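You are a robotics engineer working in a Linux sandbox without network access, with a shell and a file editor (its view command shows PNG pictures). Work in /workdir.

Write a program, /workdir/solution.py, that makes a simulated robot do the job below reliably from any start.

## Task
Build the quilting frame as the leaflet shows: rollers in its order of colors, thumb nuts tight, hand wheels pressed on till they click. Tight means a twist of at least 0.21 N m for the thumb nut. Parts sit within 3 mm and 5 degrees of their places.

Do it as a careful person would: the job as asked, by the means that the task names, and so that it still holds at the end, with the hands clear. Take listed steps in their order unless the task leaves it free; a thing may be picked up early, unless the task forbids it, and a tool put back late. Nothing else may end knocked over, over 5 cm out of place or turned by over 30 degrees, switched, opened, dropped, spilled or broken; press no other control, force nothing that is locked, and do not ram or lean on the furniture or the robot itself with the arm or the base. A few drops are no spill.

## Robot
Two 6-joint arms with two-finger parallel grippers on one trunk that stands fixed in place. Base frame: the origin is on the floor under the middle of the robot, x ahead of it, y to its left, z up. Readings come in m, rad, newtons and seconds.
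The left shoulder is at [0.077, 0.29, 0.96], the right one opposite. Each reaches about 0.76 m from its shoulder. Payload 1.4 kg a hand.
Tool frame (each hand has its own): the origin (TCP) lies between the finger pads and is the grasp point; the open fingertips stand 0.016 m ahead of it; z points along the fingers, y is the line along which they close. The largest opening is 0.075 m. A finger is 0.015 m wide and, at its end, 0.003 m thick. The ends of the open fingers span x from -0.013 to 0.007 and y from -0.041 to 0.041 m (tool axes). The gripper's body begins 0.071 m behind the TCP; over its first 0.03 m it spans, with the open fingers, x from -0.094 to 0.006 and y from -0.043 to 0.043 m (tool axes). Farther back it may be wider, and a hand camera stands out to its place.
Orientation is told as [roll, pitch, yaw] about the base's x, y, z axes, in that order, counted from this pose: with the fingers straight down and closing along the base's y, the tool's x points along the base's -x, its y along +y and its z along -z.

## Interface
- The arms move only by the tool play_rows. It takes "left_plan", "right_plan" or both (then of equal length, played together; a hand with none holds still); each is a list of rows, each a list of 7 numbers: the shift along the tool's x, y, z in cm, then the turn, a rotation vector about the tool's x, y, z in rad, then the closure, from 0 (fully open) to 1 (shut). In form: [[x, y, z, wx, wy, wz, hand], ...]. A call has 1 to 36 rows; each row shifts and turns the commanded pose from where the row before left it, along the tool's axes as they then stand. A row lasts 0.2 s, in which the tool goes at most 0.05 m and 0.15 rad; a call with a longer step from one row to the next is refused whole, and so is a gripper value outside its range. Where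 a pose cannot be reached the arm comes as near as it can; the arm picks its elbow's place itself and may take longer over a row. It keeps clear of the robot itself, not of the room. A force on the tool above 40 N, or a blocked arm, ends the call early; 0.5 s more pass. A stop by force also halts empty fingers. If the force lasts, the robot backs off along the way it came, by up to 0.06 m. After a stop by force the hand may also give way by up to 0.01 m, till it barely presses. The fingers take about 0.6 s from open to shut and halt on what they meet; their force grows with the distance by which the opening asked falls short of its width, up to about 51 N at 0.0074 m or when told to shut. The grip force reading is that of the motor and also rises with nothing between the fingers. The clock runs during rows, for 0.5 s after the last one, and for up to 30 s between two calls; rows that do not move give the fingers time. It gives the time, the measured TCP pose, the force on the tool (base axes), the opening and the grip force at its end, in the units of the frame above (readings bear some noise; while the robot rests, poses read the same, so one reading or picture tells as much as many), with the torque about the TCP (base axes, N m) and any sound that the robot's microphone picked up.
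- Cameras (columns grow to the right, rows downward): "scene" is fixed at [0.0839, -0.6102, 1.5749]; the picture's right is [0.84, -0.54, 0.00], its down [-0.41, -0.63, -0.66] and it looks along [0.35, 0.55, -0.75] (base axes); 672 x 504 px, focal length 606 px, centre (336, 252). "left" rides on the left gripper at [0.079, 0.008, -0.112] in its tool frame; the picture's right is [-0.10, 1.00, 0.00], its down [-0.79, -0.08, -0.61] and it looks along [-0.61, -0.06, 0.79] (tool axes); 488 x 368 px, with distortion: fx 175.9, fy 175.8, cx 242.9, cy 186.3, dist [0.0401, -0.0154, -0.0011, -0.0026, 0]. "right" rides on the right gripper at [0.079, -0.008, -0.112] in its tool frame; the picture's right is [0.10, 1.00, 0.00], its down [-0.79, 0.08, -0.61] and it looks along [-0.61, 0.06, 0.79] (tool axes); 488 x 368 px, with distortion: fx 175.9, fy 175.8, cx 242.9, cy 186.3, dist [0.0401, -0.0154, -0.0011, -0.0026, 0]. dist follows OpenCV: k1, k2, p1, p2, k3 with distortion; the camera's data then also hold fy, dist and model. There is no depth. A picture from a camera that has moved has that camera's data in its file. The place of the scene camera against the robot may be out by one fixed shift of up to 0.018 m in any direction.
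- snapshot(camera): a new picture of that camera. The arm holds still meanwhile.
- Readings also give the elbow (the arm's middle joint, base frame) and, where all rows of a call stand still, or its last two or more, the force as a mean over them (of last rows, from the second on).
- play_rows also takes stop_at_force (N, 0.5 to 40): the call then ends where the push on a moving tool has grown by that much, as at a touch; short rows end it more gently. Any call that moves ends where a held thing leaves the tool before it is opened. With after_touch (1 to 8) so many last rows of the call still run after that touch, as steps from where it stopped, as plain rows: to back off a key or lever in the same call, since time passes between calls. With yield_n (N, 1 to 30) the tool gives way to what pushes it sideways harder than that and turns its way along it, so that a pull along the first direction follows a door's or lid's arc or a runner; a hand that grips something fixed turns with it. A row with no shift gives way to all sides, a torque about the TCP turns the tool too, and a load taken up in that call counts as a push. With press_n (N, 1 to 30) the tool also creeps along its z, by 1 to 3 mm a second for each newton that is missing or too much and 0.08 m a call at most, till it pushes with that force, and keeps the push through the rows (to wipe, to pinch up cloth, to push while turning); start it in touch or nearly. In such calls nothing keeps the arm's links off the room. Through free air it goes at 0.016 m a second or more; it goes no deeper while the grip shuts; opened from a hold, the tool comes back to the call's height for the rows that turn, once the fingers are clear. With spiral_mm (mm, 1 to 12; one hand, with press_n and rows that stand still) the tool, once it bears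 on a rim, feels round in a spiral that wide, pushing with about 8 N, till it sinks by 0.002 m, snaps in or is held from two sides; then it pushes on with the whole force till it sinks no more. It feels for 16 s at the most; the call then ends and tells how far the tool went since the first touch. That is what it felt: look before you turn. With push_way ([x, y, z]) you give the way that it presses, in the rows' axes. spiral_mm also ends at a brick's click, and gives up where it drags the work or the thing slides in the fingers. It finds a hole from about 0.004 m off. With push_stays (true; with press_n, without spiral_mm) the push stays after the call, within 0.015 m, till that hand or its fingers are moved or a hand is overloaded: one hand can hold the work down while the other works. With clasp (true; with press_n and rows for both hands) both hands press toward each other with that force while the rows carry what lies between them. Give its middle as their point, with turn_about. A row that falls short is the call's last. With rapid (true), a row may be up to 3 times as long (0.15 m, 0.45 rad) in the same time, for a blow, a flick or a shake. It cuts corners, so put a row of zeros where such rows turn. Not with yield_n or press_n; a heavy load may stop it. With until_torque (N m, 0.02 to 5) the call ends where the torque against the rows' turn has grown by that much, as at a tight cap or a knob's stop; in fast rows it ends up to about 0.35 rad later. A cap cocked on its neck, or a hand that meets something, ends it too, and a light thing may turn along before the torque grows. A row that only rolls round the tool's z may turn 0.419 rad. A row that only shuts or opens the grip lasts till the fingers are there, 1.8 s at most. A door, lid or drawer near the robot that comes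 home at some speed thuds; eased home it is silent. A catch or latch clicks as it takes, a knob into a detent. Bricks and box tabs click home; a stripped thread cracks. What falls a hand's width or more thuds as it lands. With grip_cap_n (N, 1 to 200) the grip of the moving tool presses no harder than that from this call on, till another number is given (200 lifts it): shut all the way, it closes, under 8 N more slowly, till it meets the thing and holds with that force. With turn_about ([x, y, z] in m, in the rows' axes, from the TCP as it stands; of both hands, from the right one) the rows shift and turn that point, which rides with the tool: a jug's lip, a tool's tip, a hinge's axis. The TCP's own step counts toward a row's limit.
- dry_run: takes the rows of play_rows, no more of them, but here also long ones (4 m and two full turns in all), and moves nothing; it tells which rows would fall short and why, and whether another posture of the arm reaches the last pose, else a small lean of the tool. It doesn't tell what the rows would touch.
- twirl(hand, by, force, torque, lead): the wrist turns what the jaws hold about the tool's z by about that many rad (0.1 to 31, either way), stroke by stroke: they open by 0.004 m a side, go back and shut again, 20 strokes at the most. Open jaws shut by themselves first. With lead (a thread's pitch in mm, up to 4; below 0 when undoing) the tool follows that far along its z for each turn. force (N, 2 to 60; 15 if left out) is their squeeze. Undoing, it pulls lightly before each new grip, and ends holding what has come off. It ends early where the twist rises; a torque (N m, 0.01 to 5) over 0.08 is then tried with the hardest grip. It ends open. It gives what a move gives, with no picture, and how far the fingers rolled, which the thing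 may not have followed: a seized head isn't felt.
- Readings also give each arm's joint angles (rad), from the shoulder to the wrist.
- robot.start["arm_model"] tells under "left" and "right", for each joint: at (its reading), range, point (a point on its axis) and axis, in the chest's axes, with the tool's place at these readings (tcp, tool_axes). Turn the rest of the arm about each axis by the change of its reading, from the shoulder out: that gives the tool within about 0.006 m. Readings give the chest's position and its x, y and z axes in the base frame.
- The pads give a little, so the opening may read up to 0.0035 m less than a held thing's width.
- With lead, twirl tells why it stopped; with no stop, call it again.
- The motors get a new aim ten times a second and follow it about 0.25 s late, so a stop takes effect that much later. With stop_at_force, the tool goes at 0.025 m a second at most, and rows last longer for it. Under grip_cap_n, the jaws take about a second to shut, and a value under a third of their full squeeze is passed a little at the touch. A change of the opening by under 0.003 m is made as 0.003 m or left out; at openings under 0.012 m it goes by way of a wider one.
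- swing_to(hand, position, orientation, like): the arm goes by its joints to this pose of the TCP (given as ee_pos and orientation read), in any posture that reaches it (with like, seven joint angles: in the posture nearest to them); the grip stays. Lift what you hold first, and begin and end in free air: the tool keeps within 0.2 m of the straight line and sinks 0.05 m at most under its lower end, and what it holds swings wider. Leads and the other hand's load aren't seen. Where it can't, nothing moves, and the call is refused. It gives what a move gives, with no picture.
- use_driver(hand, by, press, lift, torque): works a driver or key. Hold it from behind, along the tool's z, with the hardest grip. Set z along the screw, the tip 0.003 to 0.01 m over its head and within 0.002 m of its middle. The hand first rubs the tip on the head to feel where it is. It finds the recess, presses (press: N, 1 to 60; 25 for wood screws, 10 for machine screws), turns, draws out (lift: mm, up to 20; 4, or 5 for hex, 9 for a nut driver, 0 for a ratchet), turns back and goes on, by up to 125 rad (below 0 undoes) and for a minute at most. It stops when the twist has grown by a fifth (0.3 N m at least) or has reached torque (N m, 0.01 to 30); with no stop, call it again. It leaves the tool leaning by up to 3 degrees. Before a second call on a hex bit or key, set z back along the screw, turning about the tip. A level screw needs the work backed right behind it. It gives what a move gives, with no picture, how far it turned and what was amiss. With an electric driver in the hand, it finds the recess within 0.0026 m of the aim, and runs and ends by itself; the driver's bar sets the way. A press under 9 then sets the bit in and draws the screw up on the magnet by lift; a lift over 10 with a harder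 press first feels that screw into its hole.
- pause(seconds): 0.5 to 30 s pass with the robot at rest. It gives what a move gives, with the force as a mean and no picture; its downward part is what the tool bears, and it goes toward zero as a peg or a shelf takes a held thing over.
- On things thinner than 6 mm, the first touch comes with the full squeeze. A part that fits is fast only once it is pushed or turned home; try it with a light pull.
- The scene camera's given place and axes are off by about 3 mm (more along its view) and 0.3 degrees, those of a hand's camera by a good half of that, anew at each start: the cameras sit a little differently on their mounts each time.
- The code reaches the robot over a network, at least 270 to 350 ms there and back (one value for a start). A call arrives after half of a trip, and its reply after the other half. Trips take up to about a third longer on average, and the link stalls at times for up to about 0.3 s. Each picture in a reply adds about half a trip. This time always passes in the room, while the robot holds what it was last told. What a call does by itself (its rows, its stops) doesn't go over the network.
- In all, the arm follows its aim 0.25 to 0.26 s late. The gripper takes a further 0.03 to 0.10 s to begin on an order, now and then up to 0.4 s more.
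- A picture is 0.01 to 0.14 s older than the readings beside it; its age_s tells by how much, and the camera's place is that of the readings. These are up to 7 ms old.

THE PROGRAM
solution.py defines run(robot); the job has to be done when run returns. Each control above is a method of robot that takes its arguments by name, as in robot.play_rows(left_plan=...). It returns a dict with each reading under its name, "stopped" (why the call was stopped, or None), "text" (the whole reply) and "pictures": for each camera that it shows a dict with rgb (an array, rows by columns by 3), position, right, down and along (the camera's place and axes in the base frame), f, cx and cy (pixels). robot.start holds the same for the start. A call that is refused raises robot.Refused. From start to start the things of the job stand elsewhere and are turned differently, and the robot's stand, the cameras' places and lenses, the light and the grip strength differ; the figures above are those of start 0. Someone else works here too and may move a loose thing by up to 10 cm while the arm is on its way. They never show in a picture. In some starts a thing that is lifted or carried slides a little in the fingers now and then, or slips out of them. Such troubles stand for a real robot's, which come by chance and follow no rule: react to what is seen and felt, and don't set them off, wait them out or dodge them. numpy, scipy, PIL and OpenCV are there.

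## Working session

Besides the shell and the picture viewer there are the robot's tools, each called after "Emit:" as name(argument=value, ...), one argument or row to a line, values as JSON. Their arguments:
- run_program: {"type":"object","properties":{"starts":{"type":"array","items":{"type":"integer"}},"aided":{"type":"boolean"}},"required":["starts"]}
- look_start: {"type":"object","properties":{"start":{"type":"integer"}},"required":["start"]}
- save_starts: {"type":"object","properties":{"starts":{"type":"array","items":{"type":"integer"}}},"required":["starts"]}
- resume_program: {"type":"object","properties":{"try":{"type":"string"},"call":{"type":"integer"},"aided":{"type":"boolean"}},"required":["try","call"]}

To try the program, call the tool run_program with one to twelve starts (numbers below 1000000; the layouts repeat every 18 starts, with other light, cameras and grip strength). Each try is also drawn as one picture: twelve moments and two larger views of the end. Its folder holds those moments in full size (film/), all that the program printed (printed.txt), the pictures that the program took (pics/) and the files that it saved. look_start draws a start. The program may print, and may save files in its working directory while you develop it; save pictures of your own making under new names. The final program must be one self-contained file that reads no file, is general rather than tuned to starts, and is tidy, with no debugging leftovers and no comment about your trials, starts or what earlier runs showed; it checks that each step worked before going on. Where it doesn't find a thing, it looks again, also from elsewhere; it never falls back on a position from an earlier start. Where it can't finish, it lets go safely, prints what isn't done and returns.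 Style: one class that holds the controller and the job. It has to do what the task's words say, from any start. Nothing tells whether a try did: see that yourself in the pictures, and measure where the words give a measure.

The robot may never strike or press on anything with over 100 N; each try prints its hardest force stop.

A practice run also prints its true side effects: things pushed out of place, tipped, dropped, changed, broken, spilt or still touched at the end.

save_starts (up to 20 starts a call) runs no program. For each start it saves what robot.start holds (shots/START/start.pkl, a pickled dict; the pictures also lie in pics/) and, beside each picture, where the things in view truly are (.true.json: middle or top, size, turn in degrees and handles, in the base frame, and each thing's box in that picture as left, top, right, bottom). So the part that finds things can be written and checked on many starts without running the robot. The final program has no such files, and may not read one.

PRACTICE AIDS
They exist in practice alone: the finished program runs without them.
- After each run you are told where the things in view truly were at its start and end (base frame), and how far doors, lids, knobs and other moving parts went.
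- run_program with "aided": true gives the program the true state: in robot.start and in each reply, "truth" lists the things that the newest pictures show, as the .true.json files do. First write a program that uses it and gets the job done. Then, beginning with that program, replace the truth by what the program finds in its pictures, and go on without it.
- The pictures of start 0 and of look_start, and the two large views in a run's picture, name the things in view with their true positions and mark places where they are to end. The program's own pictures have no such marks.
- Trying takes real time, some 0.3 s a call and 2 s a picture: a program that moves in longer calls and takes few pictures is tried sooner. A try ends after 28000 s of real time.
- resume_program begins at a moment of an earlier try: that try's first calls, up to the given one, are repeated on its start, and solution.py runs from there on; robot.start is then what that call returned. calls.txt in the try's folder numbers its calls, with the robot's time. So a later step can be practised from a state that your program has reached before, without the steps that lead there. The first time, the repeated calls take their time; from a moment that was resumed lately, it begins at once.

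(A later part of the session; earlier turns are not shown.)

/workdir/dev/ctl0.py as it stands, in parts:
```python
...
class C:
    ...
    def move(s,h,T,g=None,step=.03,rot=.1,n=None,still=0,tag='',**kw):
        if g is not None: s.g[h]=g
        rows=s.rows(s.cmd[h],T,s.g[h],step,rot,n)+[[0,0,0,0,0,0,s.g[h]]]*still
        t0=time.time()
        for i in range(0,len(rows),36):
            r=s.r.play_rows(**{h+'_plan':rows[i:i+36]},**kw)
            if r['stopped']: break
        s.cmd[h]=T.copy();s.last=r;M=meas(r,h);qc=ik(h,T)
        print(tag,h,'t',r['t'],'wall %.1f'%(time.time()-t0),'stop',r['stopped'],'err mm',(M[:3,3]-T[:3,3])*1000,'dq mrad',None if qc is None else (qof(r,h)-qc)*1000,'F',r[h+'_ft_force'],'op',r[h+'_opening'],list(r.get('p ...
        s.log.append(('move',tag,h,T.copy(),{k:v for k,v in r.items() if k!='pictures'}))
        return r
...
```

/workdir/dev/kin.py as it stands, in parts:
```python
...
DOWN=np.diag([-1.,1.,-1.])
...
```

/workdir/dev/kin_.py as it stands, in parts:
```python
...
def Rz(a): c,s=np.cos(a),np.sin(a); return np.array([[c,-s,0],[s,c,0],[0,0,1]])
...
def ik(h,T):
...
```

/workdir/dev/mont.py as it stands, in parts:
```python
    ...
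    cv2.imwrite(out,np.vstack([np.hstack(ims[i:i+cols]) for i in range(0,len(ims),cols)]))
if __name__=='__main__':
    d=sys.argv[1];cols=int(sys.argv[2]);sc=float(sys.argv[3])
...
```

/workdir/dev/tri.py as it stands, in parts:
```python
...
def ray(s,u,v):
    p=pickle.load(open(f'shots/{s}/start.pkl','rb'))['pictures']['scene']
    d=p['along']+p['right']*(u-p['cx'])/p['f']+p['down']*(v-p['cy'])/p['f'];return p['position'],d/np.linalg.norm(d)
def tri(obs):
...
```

```bash
cd /workdir
cat > dev/vis.py <<'E'
import numpy as np, cv2
from types import SimpleNamespace as Bag
from scipy.spatial import ConvexHull
from scipy.spatial.transform import Rotation as Ro
TABLE=0.74
PAINT={'table':(105,120,138),'pine':(186,150,95),'beech':(180,120,70),'walnut':(92,56,38),'tape':(215,175,20),'hole':(28,16,10),
 'steel':None,'zinc':(135,132,126),'black':(44,44,44),'red':(140,36,36),'orange':(225,90,12),'white':(190,180,165),'blue':(34,68,124),'dowel':(172,130,85),'rack':(140,105,62),'any':None,'arm':(50,50,52)}
MAT={k:i for i,k in enumerate(PAINT)}
def tone(rgb):
    l=np.log(np.asarray(rgb,np.float32)+6);r,g,b=l[...,0],l[...,1],l[...,2]
    return np.stack([.25*(r+g+b)/3*1.6,(r-g)*1.2,(r+g)/2-b],-1)
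TONES=np.array([tone(c) if c else [np.nan]*3 for c in PAINT.values()])
def frame(R=np.eye(3),p=(0,0,0)):
    T=np.eye(4);T[:3,:3]=R;T[:3,3]=p;return T
def inv(T): return frame(T[:3,:3].T,-T[:3,:3].T@T[:3,3])
def apply(T,P): return np.asarray(P)@T[:3,:3].T+T[:3,3]
def unit(v): return v/np.maximum(np.linalg.norm(v,axis=-1,keepdims=True),1e-12)
def nudge(T,d,about=None):
    c=T[:3,3] if about is None else about;R=Ro.from_rotvec(d[3:]).as_matrix()
    return frame(R@T[:3,:3],c+R@(T[:3,3]-c)+d[:3])
def gap(A,B): return np.r_[A[:3,3]-B[:3,3],Ro.from_matrix(A[:3,:3]@B[:3,:3].T).as_rotvec()]
def hull(P,mat):
    P=np.asarray(P,float);E=ConvexHull(P).equations;E=E[np.unique(np.round(E,5),axis=0,return_index=True)[1]]
    c=(P.min(0)+P.max(0))/2
    return Bag(planes=E,centre=c,radius=np.linalg.norm(P-c,axis=1).max(),mat=MAT[mat],points=np.zeros((0,3)),tangents=np.zeros((0,3)),span=np.zeros(0),lathe=None)
def box(x,y,z,mat,step=.004):
    L=np.array([x,y,z],float);s=hull([(a,b,c) for a in x for b in y for c in z],mat);P=[];Tn=[];S=[]
    for k in range(3):
        ln=L[k,1]-L[k,0]
        if ln<.001: continue
        n=max(1,int(round(ln/step)));t=L[k,0]+(np.arange(n)+.5)/n*ln
        for a in L[(k+1)%3]:
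            for b in (L[(k+2)%3]):
                p=np.zeros((n,3));p[:,k]=t;p[:,(k+1)%3]=a;p[:,(k+2)%3]=b;P.append(p);Tn.append(np.tile(np.eye(3)[k],(n,1)));S.append(np.full(n,ln/n))
    s.points,s.tangents,s.span=np.vstack(P),np.vstack(Tn),np.concatenate(S);return s
def lathe(profile,mat,at=(0,0,0),axis=2,rims=(0,-1),step=.003):
    T=frame(np.roll(np.eye(3),2-axis,axis=1),at);pr=np.array(profile,float);a=np.arange(24)*np.pi/12
    s=hull(np.vstack([apply(T,np.c_[r*1.004*np.cos(a),r*1.004*np.sin(a),z+0*a]) for z,r in pr]),mat);P=[s.points];Tn=[s.tangents];S=[s.span]
    for i in rims:
        z,r=pr[i];n=int(np.clip(2*np.pi*r/.002,16,40));b=(np.arange(n)+.5)*2*np.pi/n
        P.append(apply(T,np.c_[r*np.cos(b),r*np.sin(b),z+0*b]));Tn.append(np.c_[-np.sin(b),np.cos(b),0*b]@T[:3,:3].T);S.append(np.full(n,2*np.pi*r/n))
    s.points,s.tangents,s.span=np.vstack(P),np.vstack(Tn),np.concatenate(S);rows=[]
    for (z0,r0),(z1,r1) in zip(pr,pr[1:]):
        ln=np.hypot(z1-z0,r1-r0);n=max(1,int(round(ln/step)));t=(np.arange(n)+.5)/n
        if z1-z0>1e-4: rows.append(np.c_[z0+t*(z1-z0),r0+t*(r1-r0),np.full(n,(r1-r0)/(z1-z0)),np.full(n,ln/n)])
    s.lathe=(T,np.vstack(rows)) if rows else None;return s
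def outline(s,eye):
    if s.lathe is None: return s.points,s.tangents,s.span
    T,rows=s.lathe;z,r,k,ln=np.tile(rows,(2,1)).T;e=apply(inv(T),eye)
    c=(r-k*(z-e[2]))/max(np.hypot(e[0],e[1]),1e-9);ok=np.abs(c)<1
    a=np.arctan2(e[1],e[0])+np.repeat([1,-1],len(rows))*np.arccos(np.clip(c,-1,1))
    P=np.c_[r*np.cos(a),r*np.sin(a),z];Tn=unit(np.cross(np.c_[np.cos(a),np.sin(a),-k],P-e))
    return np.vstack([s.points,apply(T,P[ok])]),np.vstack([s.tangents,Tn[ok]@T[:3,:3].T]),np.r_[s.span,ln[ok]]
def view(pic):
    R=Ro.from_matrix(np.c_[pic['right'],pic['down'],pic['along']]).as_matrix();rgb=np.asarray(pic['rgb'],np.float32)
    d=np.asarray(pic.get('dist',np.zeros(5)),float)
    return Bag(T=frame(R,pic['position']),f=np.array([pic['f'],pic.get('fy',pic['f'])]),c=np.array([pic['cx'],pic['cy']])-.5,dist=d,rgb=rgb,tone=tone(cv2.GaussianBlur(rgb,(0,0),.7)))
def bend(v,m):
    x,y=m[...,0],m[...,1];k1,k2,p1,p2,k3=v.dist;r=x*x+y*y;g=1+r*(k1+r*(k2+r*k3))
    return np.stack([x*g+2*p1*x*y+p2*(r+2*x*x),y*g+p1*(r+2*y*y)+2*p2*x*y],-1)
def project(v,P):
    Q=apply(inv(v.T),P);m=Q[...,:2]/np.maximum(Q[...,2:],1e-6)
    out=(np.sum(m*m,-1)>3.4)[...,None]
    return np.where(out,-1e3,bend(v,np.where(out,0,m))*v.f+v.c)
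def rays(v,uv):
    w=(np.asarray(uv,float)-v.c)/v.f;m=w.copy()
    for _ in range(6): m=m+w-bend(v,m)
    return unit(np.concatenate([m,np.ones(m.shape[:-1]+(1,))],-1))@v.T[:3,:3].T
def cast(eye,D,parts):
    n=len(D);depth=np.full(n,9.);who=np.full(n,-1);mat=np.full(n,MAT['any']);N=np.zeros((n,3))
    for i,part in enumerate(parts):
        R=part.T[:3,:3];e=(eye-part.T[:3,3])@R;Dl=D@R
        for s in part.solids:
            c=s.centre-e;b=Dl@c;k=np.flatnonzero((c@c-b*b<s.radius**2)&(b+s.radius>0)&(b-s.radius<depth))
            if not len(k): continue
            dn=Dl[k]@s.planes[:,:3].T;t=-(s.planes[:,:3]@e+s.planes[:,3])/np.where(np.abs(dn)<1e-9,1e-9,dn)
            tin=np.where(dn<=-1e-9,t,-9);j=tin.argmax(1);a=tin[np.arange(len(k)),j];hit=(a<np.where(dn>-1e-9,t,9).min(1))&(a>0)&(a<depth[k])
            k=k[hit];depth[k]=a[hit];who[k]=i;mat[k]=s.mat;N[k]=s.planes[j[hit],:3]@R.T
    return depth,who,mat,N
def edges(v,parts,used,clear=2.2):
    eye=v.T[:3,3];P=[];Tn=[];S=[];W=[];ID=[]
    for i in used:
        T=parts[i].T
        for j,s in enumerate(parts[i].solids):
            p,t,ln=outline(s,apply(inv(T),eye));P.append(apply(T,p));Tn.append(t@T[:3,:3].T);S.append(ln);W.append(np.full(len(p),i));ID.append(np.c_[np.full(len(p),j),np.arange(len(p))])
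    P,Tn,S,W,ID=np.vstack(P),np.vstack(Tn),np.concatenate(S),np.concatenate(W),np.vstack(ID)
    uv=project(v,P);d=(project(v,P+Tn*1e-4)-uv)/1e-4;size=np.array(v.rgb.shape[1::-1])
    k=np.all((uv>4)&(uv<size-5),1)&(np.linalg.norm(d,axis=1)*S>.3)
    P,W,ID,uv,d,S=P[k],W[k],ID[k],uv[k],d[k],S[k];px=np.linalg.norm(d,axis=1)*S;n=unit(d)[:,::-1]*[1,-1]
    offs=np.array([-clear,-.5,.5,clear]);z,who,mat,N=cast(eye,rays(v,uv+offs[:,None,None]*n).reshape(-1,3),parts)
    z,who,mat,N=z.reshape(4,-1),who.reshape(4,-1),mat.reshape(4,-1),N.reshape(4,-1,3);r=np.linalg.norm(P-eye,axis=1);tol=.001+r*3/v.f[0]
    own=((who[1:3]==W)&(np.abs(z[1:3]-r)<tol)).any(0)&(z[1:3].min(0)>r-tol)
    def same(a,b): return (mat[a]==mat[b])&(np.sum(N[a]*N[b],1)>.5)|(who[a]<0)&(who[b]<0)
    shade=.4*(np.clip(N[...,2],0,1)-1)*.55
    want=TONES[mat[2]]-TONES[mat[1]];want[:,0]+=shade[2]-shade[1]
    k=own&~same(1,2)&~(mat==MAT['arm']).any(0)
    lone=(same(0,1)|(mat[0]==mat[1])&(mat[1]==MAT['steel']))&(same(2,3)|(mat[2]==mat[3])&(mat[2]==MAT['steel']))
    weight=np.minimum(px/3,1)*np.where(lone,1,.25)*np.where(mat[1]==mat[2],.4,1)
    return Bag(P=P[k],uv=uv[k],n=n[k],who=W[k],want=want[k],weight=weight[k],id=ID[k],mats=mat[1:3,k])
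def profiles(img,e,t):
    g=(e.uv[:,None]+t[None,:,None]*e.n[:,None]).astype(np.float32);s=(e.n[:,::-1]*[1,-1]).astype(np.float32)[:,None]
    return sum(cv2.remap(img,g+k*s,None,cv2.INTER_CUBIC,borderMode=cv2.BORDER_REPLICATE) for k in (-1,0,1))/3
def likeness(v,e,t):
    g=profiles(v.tone,e,t+1)-profiles(v.tone,e,t-1);m=np.linalg.norm(g,axis=2);size=np.linalg.norm(np.nan_to_num(e.want),axis=1)
    known=size>.08;along=np.einsum('ijk,ik->ij',g,unit(np.nan_to_num(e.want)))
    s=np.where(known[:,None],np.maximum(along,0)*(np.maximum(along,0)/(m+1e-6))**2,m*.7)
    ref=np.clip(.3*size,.07,.25)[:,None];return s*s/(s*s+ref*ref)
def lever(v,e,about):
    G=np.stack([np.sum((project(v,e.P+d*1e-5)-e.uv)*e.n,1)/1e-5 for d in np.eye(3)],1)
    return np.c_[G,np.cross(e.P-about,G)]
def search(score,t,J,weight,x0,rng,rounds=7,count=700):
    dim=J.shape[1];mean=x0.copy();L=np.eye(dim);rows=np.arange(len(J))[None];dt=t[1]-t[0];best=x0
    for _ in range(rounds):
        spread=np.sqrt(np.average(np.sum((J@L)**2,1),weights=weight));blur=max(.3,spread*.3)/dt
        S=cv2.GaussianBlur(score.astype(np.float32),(2*int(3*blur)+1,1),blur)
        X=mean+rng.standard_normal((count,dim))@L.T;X[0]=best
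        val=S[rows,np.clip(np.rint((X@J.T-t[0])/dt).astype(int),0,len(t)-1)]@weight
        val=val-.002*max(val.max(),1)*np.sum((X-x0)**2,1)
        o=np.argsort(-val)[:count//14];best=X[o[0]];mean=X[o].mean(0);L=np.linalg.cholesky(np.cov(X[o].T).reshape(dim,dim)*1.2+.03*L@L.T)
    return mean
def locate(v,e,reach):
    t=np.arange(-reach-.5,reach+.51,.25);g=np.linalg.norm(profiles(v.rgb,e,t+.75)-profiles(v.rgb,e,t-.75),axis=2);like=likeness(v,e,t)
    peak=np.zeros(g.shape,bool);peak[:,1:-1]=(g[:,1:-1]>=g[:,:-2])&(g[:,1:-1]>g[:,2:])
    val=peak*like*np.exp(-.5*(t/reach)**2*2)*np.sqrt(g);j=np.clip(val.argmax(1),1,len(t)-2);i=np.arange(len(j))
    a,b,c=g[i,j-1],g[i,j],g[i,j+1];r=t[j]+.25*np.clip(.5*(a-c)/np.minimum(a-2*b+c,-1e-6),-1,1)
    return r,np.where(val[i,j]>0,like[i,j]*b*b/(b*b+150),0)
def draw(v,e,scale=3,r=None,flip=True):
    im=cv2.resize(v.rgb[...,::-1].astype(np.uint8),None,fx=scale,fy=scale,interpolation=cv2.INTER_CUBIC)
    for i,p in enumerate((e.uv+.5)*scale-.5):
        col=(0,255,0) if r is None or abs(r[i])<.5 else (0,255,255) if abs(r[i])<1 else (0,0,255)
        cv2.circle(im,tuple(np.rint(p*8).astype(int)),8,col,-1,cv2.LINE_AA,3)
    return im[::-1,::-1].copy() if flip and v.rgb.shape[0]==368 else im
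E
python3 - <<'E'
import cv2,numpy as np
a=cv2.imread('/workdir/runs/003_start2/pics/020_right.png');b=cv2.imread('/workdir/runs/003_start2/pics/080_right.png')
ims=[]
for im in (a,b):
    im=np.clip(im.astype(float)*2.2,0,255).astype(np.uint8)[150:368,80:390]
    im=cv2.resize(im,None,fx=3.2,fy=3.2,interpolation=cv2.INTER_CUBIC)
    for x in range(80,390,20): cv2.line(im,(int((x-80+.5)*3.2),0),(int((x-80+.5)*3.2),700),(0,255,255),1) if x%40==0 else None; cv2.putText(im,str(x),(int((x-80)*3.2),12),0,.4,(0,0,255))
    for y in range(160,368,20): cv2.line(im,(0,int((y-150+.5)*3.2)),(1000,int((y-150+.5)*3.2)),(0,255,255),1) if y%40==0 else None; cv2.putText(im,str(y),(0,int((y-150)*3.2)),0,.4,(0,0,255))
    ims.append(im)
cv2.imwrite('/workdir/v/a.png',np.hstack(ims))
E
```

```text
(no output)
```

View /workdir/v/a.png

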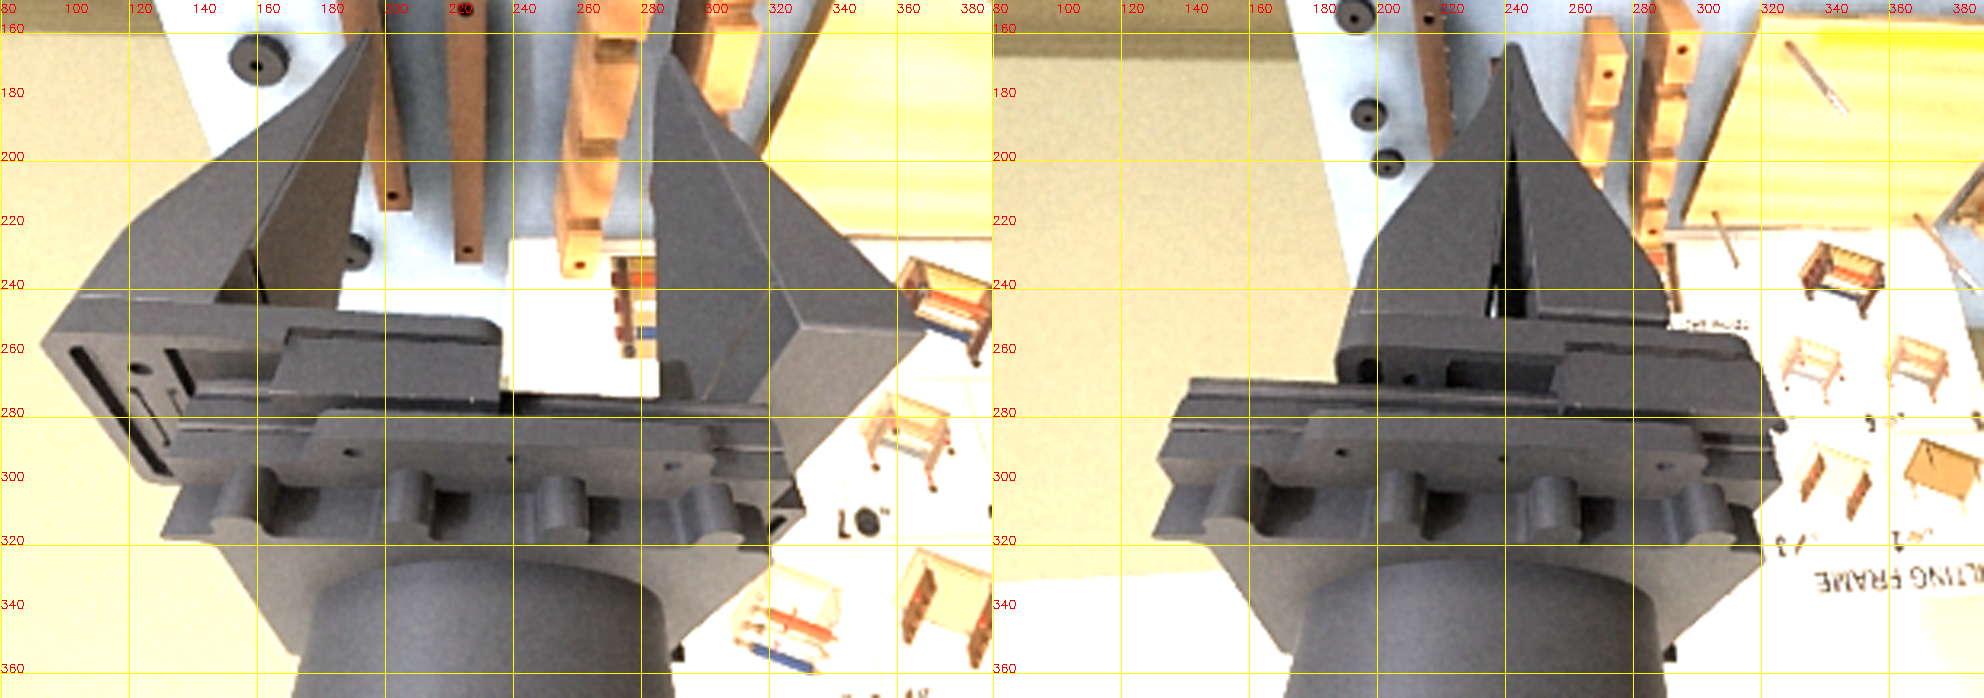

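```bash
cd /workdir; cat > dev/load.py <<'E'
import sys;sys.path.insert(0,'/workdir/dev')
import pickle
from kin import *
from vis import *
np.set_printoptions(precision=3,suppress=True,linewidth=170)
def meas(r,h): return frame(Ro.from_euler('xyz',r[h+'_orientation']).as_matrix()@DOWN,r[h+'_ee_pos'])
def snaps(f):
    out=[];last=None
    for e in pickle.load(open(f,'rb')):
        if e[0]=='move': last=e[4]
        else: out.append((e[2],e[3]['pictures'][e[2]],last,e[1]))
    return out
E
cat > dev/f1.py <<'E'
from load import *
L=pickle.load(open('runs/003_start2/log.pkl','rb'))
print([e for e in L if e[0]=='snap'][1][3].keys())
S=snaps('runs/003_start2/log.pkl');c,p,r,_=S[7];v=view(p);v.T=inv(meas(r,'right'))@v.T;print(v.T)
def on(uv,ax,val):
    d=rays(v,np.array(uv));e=v.T[:3,3];return (e+d*(val-e[ax])/d[ax])*1000
for uv in [(194,159),(172,181),(118,222),(104,242),(92,257),(146,245),(236,252),(236,275),(287,166),(305,189),(345,224),(369,255),(330,252),(137,268),(320,280),(130,318),(332,311),(170,355)]: print(uv,on(uv,0,.005))
for uv in [(194,159),(196,170),(185,246),(146,245)]: print(uv,on(uv,1,-.0375))
for uv in [(287,166),(285,175),(284,200),(285,273),(330,252)]: print(uv,on(uv,1,.0375))
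for uv in [(242,163),(233,183),(252,186),(196,232),(290,241)]: print('shut',uv,on(uv,0,.002))
E
python3 dev/f1.py
```

```text
dict_keys(['stopped', 'text', 'taken', 'pictures'])
[[ 0.093 -0.797 -0.597  0.082]
 [ 0.996  0.075  0.054 -0.006]
 [ 0.002 -0.6    0.8   -0.115]
 [ 0.     0.     0.     1.   ]]
(194, 159) [  5.    -41.359  20.848]
(172, 181) [  5.    -49.195 -13.062]
(118, 222) [  5.    -64.027 -51.948]
(104, 242) [  5.    -63.574 -64.021]
(92, 257) [  5.    -63.88  -71.546]
(146, 245) [  5.    -44.739 -64.601]
(236, 252) [  5.     -2.382 -66.027]
(236, 275) [  5.     -2.017 -76.924]
(287, 166) [ 5.    40.721 22.199]
(305, 189) [  5.    47.74 -10.56]
(345, 224) [  5.     62.819 -43.11 ]
(369, 255) [  5.     65.638 -63.248]
(330, 252) [  5.     45.425 -62.952]
(137, 268) [  5.    -43.603 -75.588]
(320, 280) [  5.     35.024 -77.217]
(130, 318) [  5.    -37.762 -92.844]
(332, 311) [  5.     35.562 -88.719]
(170, 355) [   5.     -21.423 -101.948]
(194, 159) [ 13.434 -37.5     5.879]
(196, 170) [  1.403 -37.5     9.281]
(185, 246) [-34.076 -37.5   -38.234]
(146, 245) [ 19.429 -37.5   -74.102]
(287, 166) [10.239 37.5   12.809]
(285, 175) [ 2.136 37.5   11.424]
(284, 200) [-13.366  37.5    -3.39 ]
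(285, 273) [-46.58  37.5  -48.03]
(330, 252) [ 16.718  37.5   -70.921]
shut (242, 163) [ 2.     0.431 26.303]
shut (233, 183) [ 2.    -6.388 -5.741]
shut (252, 186) [ 2.     8.207 -7.749]
shut (196, 232) [  2.    -24.275 -53.352]
shut (290, 241) [  2.     27.186 -55.63 ]
```

```bash
cd /workdir; cat > dev/f1.py <<'E'
from load import *
M={}
for h in ('left','right'):
    Ts=[]
    for s in range(18):
        st=pickle.load(open(f'shots/{s}/start.pkl','rb'));Ts.append(inv(meas(st,h))@view(st['pictures'][h]).T)
    M[h]=frame(Ro.from_matrix([T[:3,:3] for T in Ts]).mean().as_matrix(),np.mean([T[:3,3] for T in Ts],0))
    print(h,M[h][:3,3]*1000,Ro.from_matrix(M[h][:3,:3]).as_rotvec().round(5).tolist(),np.std([gap(T,M[h]) for T in Ts],0)*1000)
pickle.dump(M,open('dev/mount.pkl','wb'))
S=snaps('runs/003_start2/log.pkl');c,p,r,_=S[7];v=view(p);v.T=M['right']
def on(uv,ax,val):
    d=rays(v,np.array(uv));e=v.T[:3,3];return (e+d*(val-e[ax])/d[ax])*1000
for uv in [(194,159),(196,170),(185,246),(146,245)]: print(uv,on(uv,1,-.0375))
for uv in [(287,166),(285,175),(284,200),(285,273),(330,252)]: print(uv,on(uv,1,.0375))
for uv in [(242,163),(233,183),(252,186),(196,232),(290,241)]: print('shut',uv,on(uv,0,.006))
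# finger tip position across starts
for h in M:
  ims=[]
  for s in range(18):
    im=cv2.imread(f'shots/{s}/pics/000_{h}.png')[150:190,180:310];ims.append(cv2.resize(im,None,fx=2.5,fy=2.5,interpolation=cv2.INTER_CUBIC))
  M[h]=np.vstack([np.hstack(ims[i:i+3]) for i in range(0,18,3)])
cv2.imwrite('v/a.png',np.hstack(list(M.values())))
E
python3 dev/f1.py
```

```text
left [  79.079    7.594 -112.497] [-0.49669, -0.54726, 1.60149] [0.433 0.441 0.195 0.91  1.147 1.103]
right [  78.908   -7.539 -112.885] [-0.53349, -0.48377, 1.41543] [0.502 0.507 0.197 0.91  1.305 0.931]
(194, 159) [  9.841 -37.5     5.244]
(196, 170) [ -2.251 -37.5     8.698]
(185, 246) [-36.626 -37.5   -38.708]
(146, 245) [ 17.557 -37.5   -73.826]
(287, 166) [ 5.191 37.5   14.847]
(285, 175) [-2.9   37.5   13.222]
(284, 200) [-18.241  37.5    -2.025]
(285, 273) [-50.975  37.5   -47.55 ]
(330, 252) [ 12.563  37.5   -69.246]
shut (242, 163) [ 6.    -0.718 12.133]
shut (233, 183) [  6.     -6.897 -15.906]
shut (252, 186) [  6.      6.217 -17.63 ]
shut (196, 232) [  6.    -23.223 -58.16 ]
shut (290, 241) [  6.     23.451 -60.181]
```

View /workdir/v/a.png

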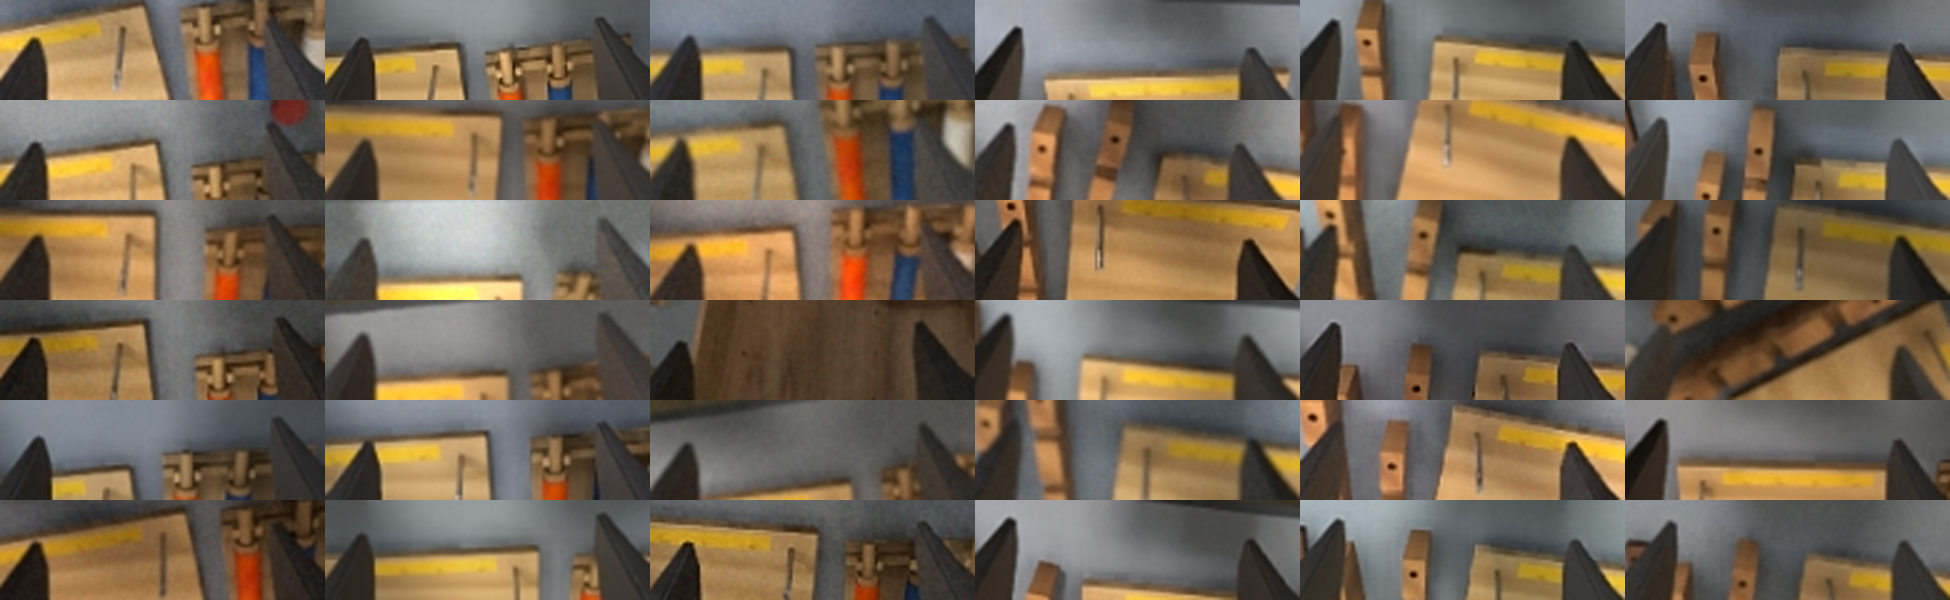

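```bash
cd /workdir; cat > dev/models.py <<'E'
from load import *
G=dict(t=.012,bx0=-.1125,bx1=.1125,sx0=-.089,sx1=.097,sy=.097,top=.105,tx0=-.100,tx1=-.082,ty=.075,sr=.003,
 ch=.055,hx=.093,hr=.004,nw=.007,np=.052,nd=.014,rh=.014,cw=.01,cl=.108)
def base(g=G):
    S=[box((g['bx0'],g['bx1']),(-.125,.125),(0,g['t']),'pine'),box((g['tx0'],g['tx1']),(-g['ty'],g['ty']),(g['t'],g['t']+.0002),'tape')]
    r=g['sr'];k=g['top']
    for x in (g['sx0'],g['sx1']):
        for y in (-g['sy'],g['sy']): S.append(lathe([(g['t'],r),(k-.003,r),(k-.0015,r*.866),(k-.0004,r*.5),(k-.00003,r*.13)],'steel',(x,y,0),rims=()))
    return S
def holes(g,z): return [lathe([(z-.0001,g['hr']),(z+.00003,g['hr'])],'hole',(x,0,0),rims=(1,)) for x in (-g['hx'],g['hx'])]
def cheek(g=G):
    w=(-g['cw'],g['cw']);h=g['ch'];c=[-g['cl'],-g['np']-g['nw'],-g['np']+g['nw'],-g['nw'],g['nw'],g['np']-g['nw'],g['np']+g['nw'],g['cl']]
    return [box((-g['cl'],g['cl']),w,(0,h-g['nd']),'beech')]+[box(c[i:i+2],w,(h-g['nd'],h),'beech') for i in (0,2,4,6)]+holes(g,h)
def rail(g=G): return [box((-g['cl'],g['cl']),(-g['cw'],g['cw']),(0,g['rh']),'walnut')]+holes(g,g['rh'])
def table(): return Bag(T=frame(p=(0,0,TABLE)),solids=[box((.358,.885),(-.467,.85),(-.03,0),'table',step=1)])
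def gripper(op):
    S=[hull([(x,y,z) for x in (-.094,.008) for y in (-.046,.046) for z in (-.072,-.11)],'arm'),hull([(x,y,z) for x in (-.08,.008) for y in (-.035,.035) for z in (-.1,-.2)],'arm')]
    for s in (-1,1):
        P=[(.007,0,.016),(-.006,0,.016),(.007,.003,.016),(-.006,.003,.016),(-.018,0,0),(.007,.026,-.055),(.008,.026,-.075),(.008,0,-.075),(-.075,0,-.062),(-.075,.026,-.075),(-.075,0,-.075)]
        S.append(hull([(x,s*(y+op/2-.0005),z) for x,y,z in P],'arm'))
        S.append(hull([(x,s*y,z) for x in (-.03,.007) for y in (op/2-.042,op/2+.026) for z in (-.064,-.075)],'arm'))
    return S
def part(solids,x,y,yaw,z=TABLE): return Bag(T=frame(Rz(np.radians(yaw)),(x,y,z)),solids=solids)
MOUNT=pickle.load(open('/workdir/dev/mount.pkl','rb'))
E
cat > dev/f2.py <<'E'
from models import *
import time
rng=np.random.default_rng(0)
def fitcam(v,parts,used,hand,sig,mount,about):
    T0=v.T.copy()
    for it,sc in enumerate([1,.3,0,0,0]):
        hand.T=v.T@inv(mount);e=edges(v,parts,used);J=-lever(v,e,about)
        if sc:
            L=sig*sc;reach=min(45,3*np.sqrt(np.mean(np.sum((J*L)**2,1))));t=np.arange(-reach,reach+.1,.5)
            d=search(likeness(v,e,t),t,J*L,e.weight,np.zeros(6),rng)*L
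        else:
            r,q=locate(v,e,2.5 if it==2 else 1.5);d=np.zeros(6)
            for k in range(6):
                w=e.weight*q/(1+((r-J@d)/.4)**2)**2;d=np.linalg.solve((J.T*w)@J/.3**2+np.diag(1/sig**2),(J.T*w)@r/.3**2)
        v.T=nudge(v.T,d,about)
    return e,r-J@d,q
if __name__=='__main__':
  S=snaps('runs/003_start2/log.pkl');ims=[];out=[]
  for i,(c,p,r,_) in enumerate(S):
    if c=='scene': continue
    v=view(p);hand=Bag(T=None,solids=gripper(r[c+'_opening']))
    parts=[part(base(),.559,-.009,-2),part(cheek(),.54,-.191,5),part(cheek(),.56,-.246,0),part(rail(),.597,-.315,0),part(rail(),.543,-.366,2),table(),hand]
    T0=v.T@inv(MOUNT[c]);t0=time.time()
    e,res,q=fitcam(v,parts,[0,1,2,3,4],hand,np.array([.006]*3+[.045]*3),MOUNT[c],T0[:3,3])
    print(i,c,len(res),'%.2f'%(time.time()-t0),np.mean((np.abs(res)<1)*(q>.2)),gap(v.T@inv(MOUNT[c]),T0)*[1e3,1e3,1e3,57.3,57.3,57.3],(ik(c,v.T@inv(MOUNT[c]))-ik(c,T0))*57.3 if ik(c,v.T@inv(MOUNT[c])) is not None else '')
    ims.append(draw(v,e,2,res))
  cv2.imwrite('v/a.png',np.vstack([np.hstack([ims[0],ims[2]]),np.hstack([ims[4],ims[9]])]))
E
python3 dev/f2.py
```

```text
1 right 1469 0.43 0.6160653505786249 [ 3.235  0.477  2.754  2.503  1.918 -3.247] [-1.384  1.602 -3.152  2.293 -2.757  2.328]
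2 right 1446 0.29 0.49861687413554634 [-0.199 -1.837  5.755  3.517  1.881 -3.036] [-1.678 -0.198 -0.899  1.495 -3.567  2.238]
3 right 914 0.19 0.4179431072210066 [ 8.977 -2.246 -3.237  0.772  4.622 -2.957] [ -1.618   5.891 -10.22    7.975  -2.148   2.351]
4 right 1011 0.22 0.4431256181998022 [ 0.331  1.584 -8.776  0.893  0.868 -3.687] [-0.391  1.822 -1.379  0.063 -1.109  3.298]
5 right 1288 0.27 0.4635093167701863 [ 4.576  2.576 -4.636  1.921  1.212 -2.791] [-0.542  2.312 -2.809  1.519 -1.452  2.667]
6 right 893 0.19 0.6349384098544233 [-0.919  0.943 -2.066  3.299 -0.649 -2.987] [-1.197 -0.06   0.667 -0.672 -2.799  2.588]
7 right 1352 0.28 0.488905325443787 [-1.123  1.239 -3.657  2.826 -1.009 -3.847] [-1.304 -1.312  2.897 -2.64  -2.8    2.586]
8 right 1255 0.27 0.6565737051792828 [-1.748  9.43  -3.647  2.054 -0.82  -4.166] [-0.001 -1.262  2.211 -1.65  -2.071  4.192]
9 left 1308 0.29 0.46636085626911317 [ 8.292 -2.007 -8.399 -0.613  0.153  1.538] [-0.5    2.171 -1.741 -0.492 -0.44   1.127]
10 left 1035 0.23 0.44154589371980674 [ 7.259 -3.568 -7.751 -0.737  0.049  1.569] [-0.238  2.146 -1.917 -0.356 -0.354  1.463]
11 left 1126 0.26 0.39520426287744226 [ 6.859 -2.818 -3.302  0.311  1.505  2.033] [-0.171  3.617 -5.829  3.696  0.304  1.897]
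12 left 327 0.16 0.5259938837920489 [ 0.239 16.562  7.352 -2.666  0.513  3.903] [-3.081 -1.138 -0.012  0.869 -2.696  0.848]
13 left 505 0.14 0.4594059405940594 [-9.793 18.448 -0.51  -4.675 -1.692  2.908] [-4.105 -4.322  7.531 -5.256 -4.686  0.041]
14 left 210 0.07 0.30952380952380953 [ 0.423 -2.431  3.85  -6.526 -1.37   2.952] [-2.224 -0.155 -0.386  0.56  -6.266  2.394]
15 left 551 0.15 0.4791288566243194 [-2.487  1.869  6.118  0.639  0.336  3.169] [-0.326 -0.446 -0.605  1.387  0.634  2.844]
16 left 1231 0.29 0.536961819658814 [  0.396  -0.326 -13.793  -0.858  -0.313   2.51 ] [-0.739 -0.271  3.416 -3.386 -0.877  1.776]
```

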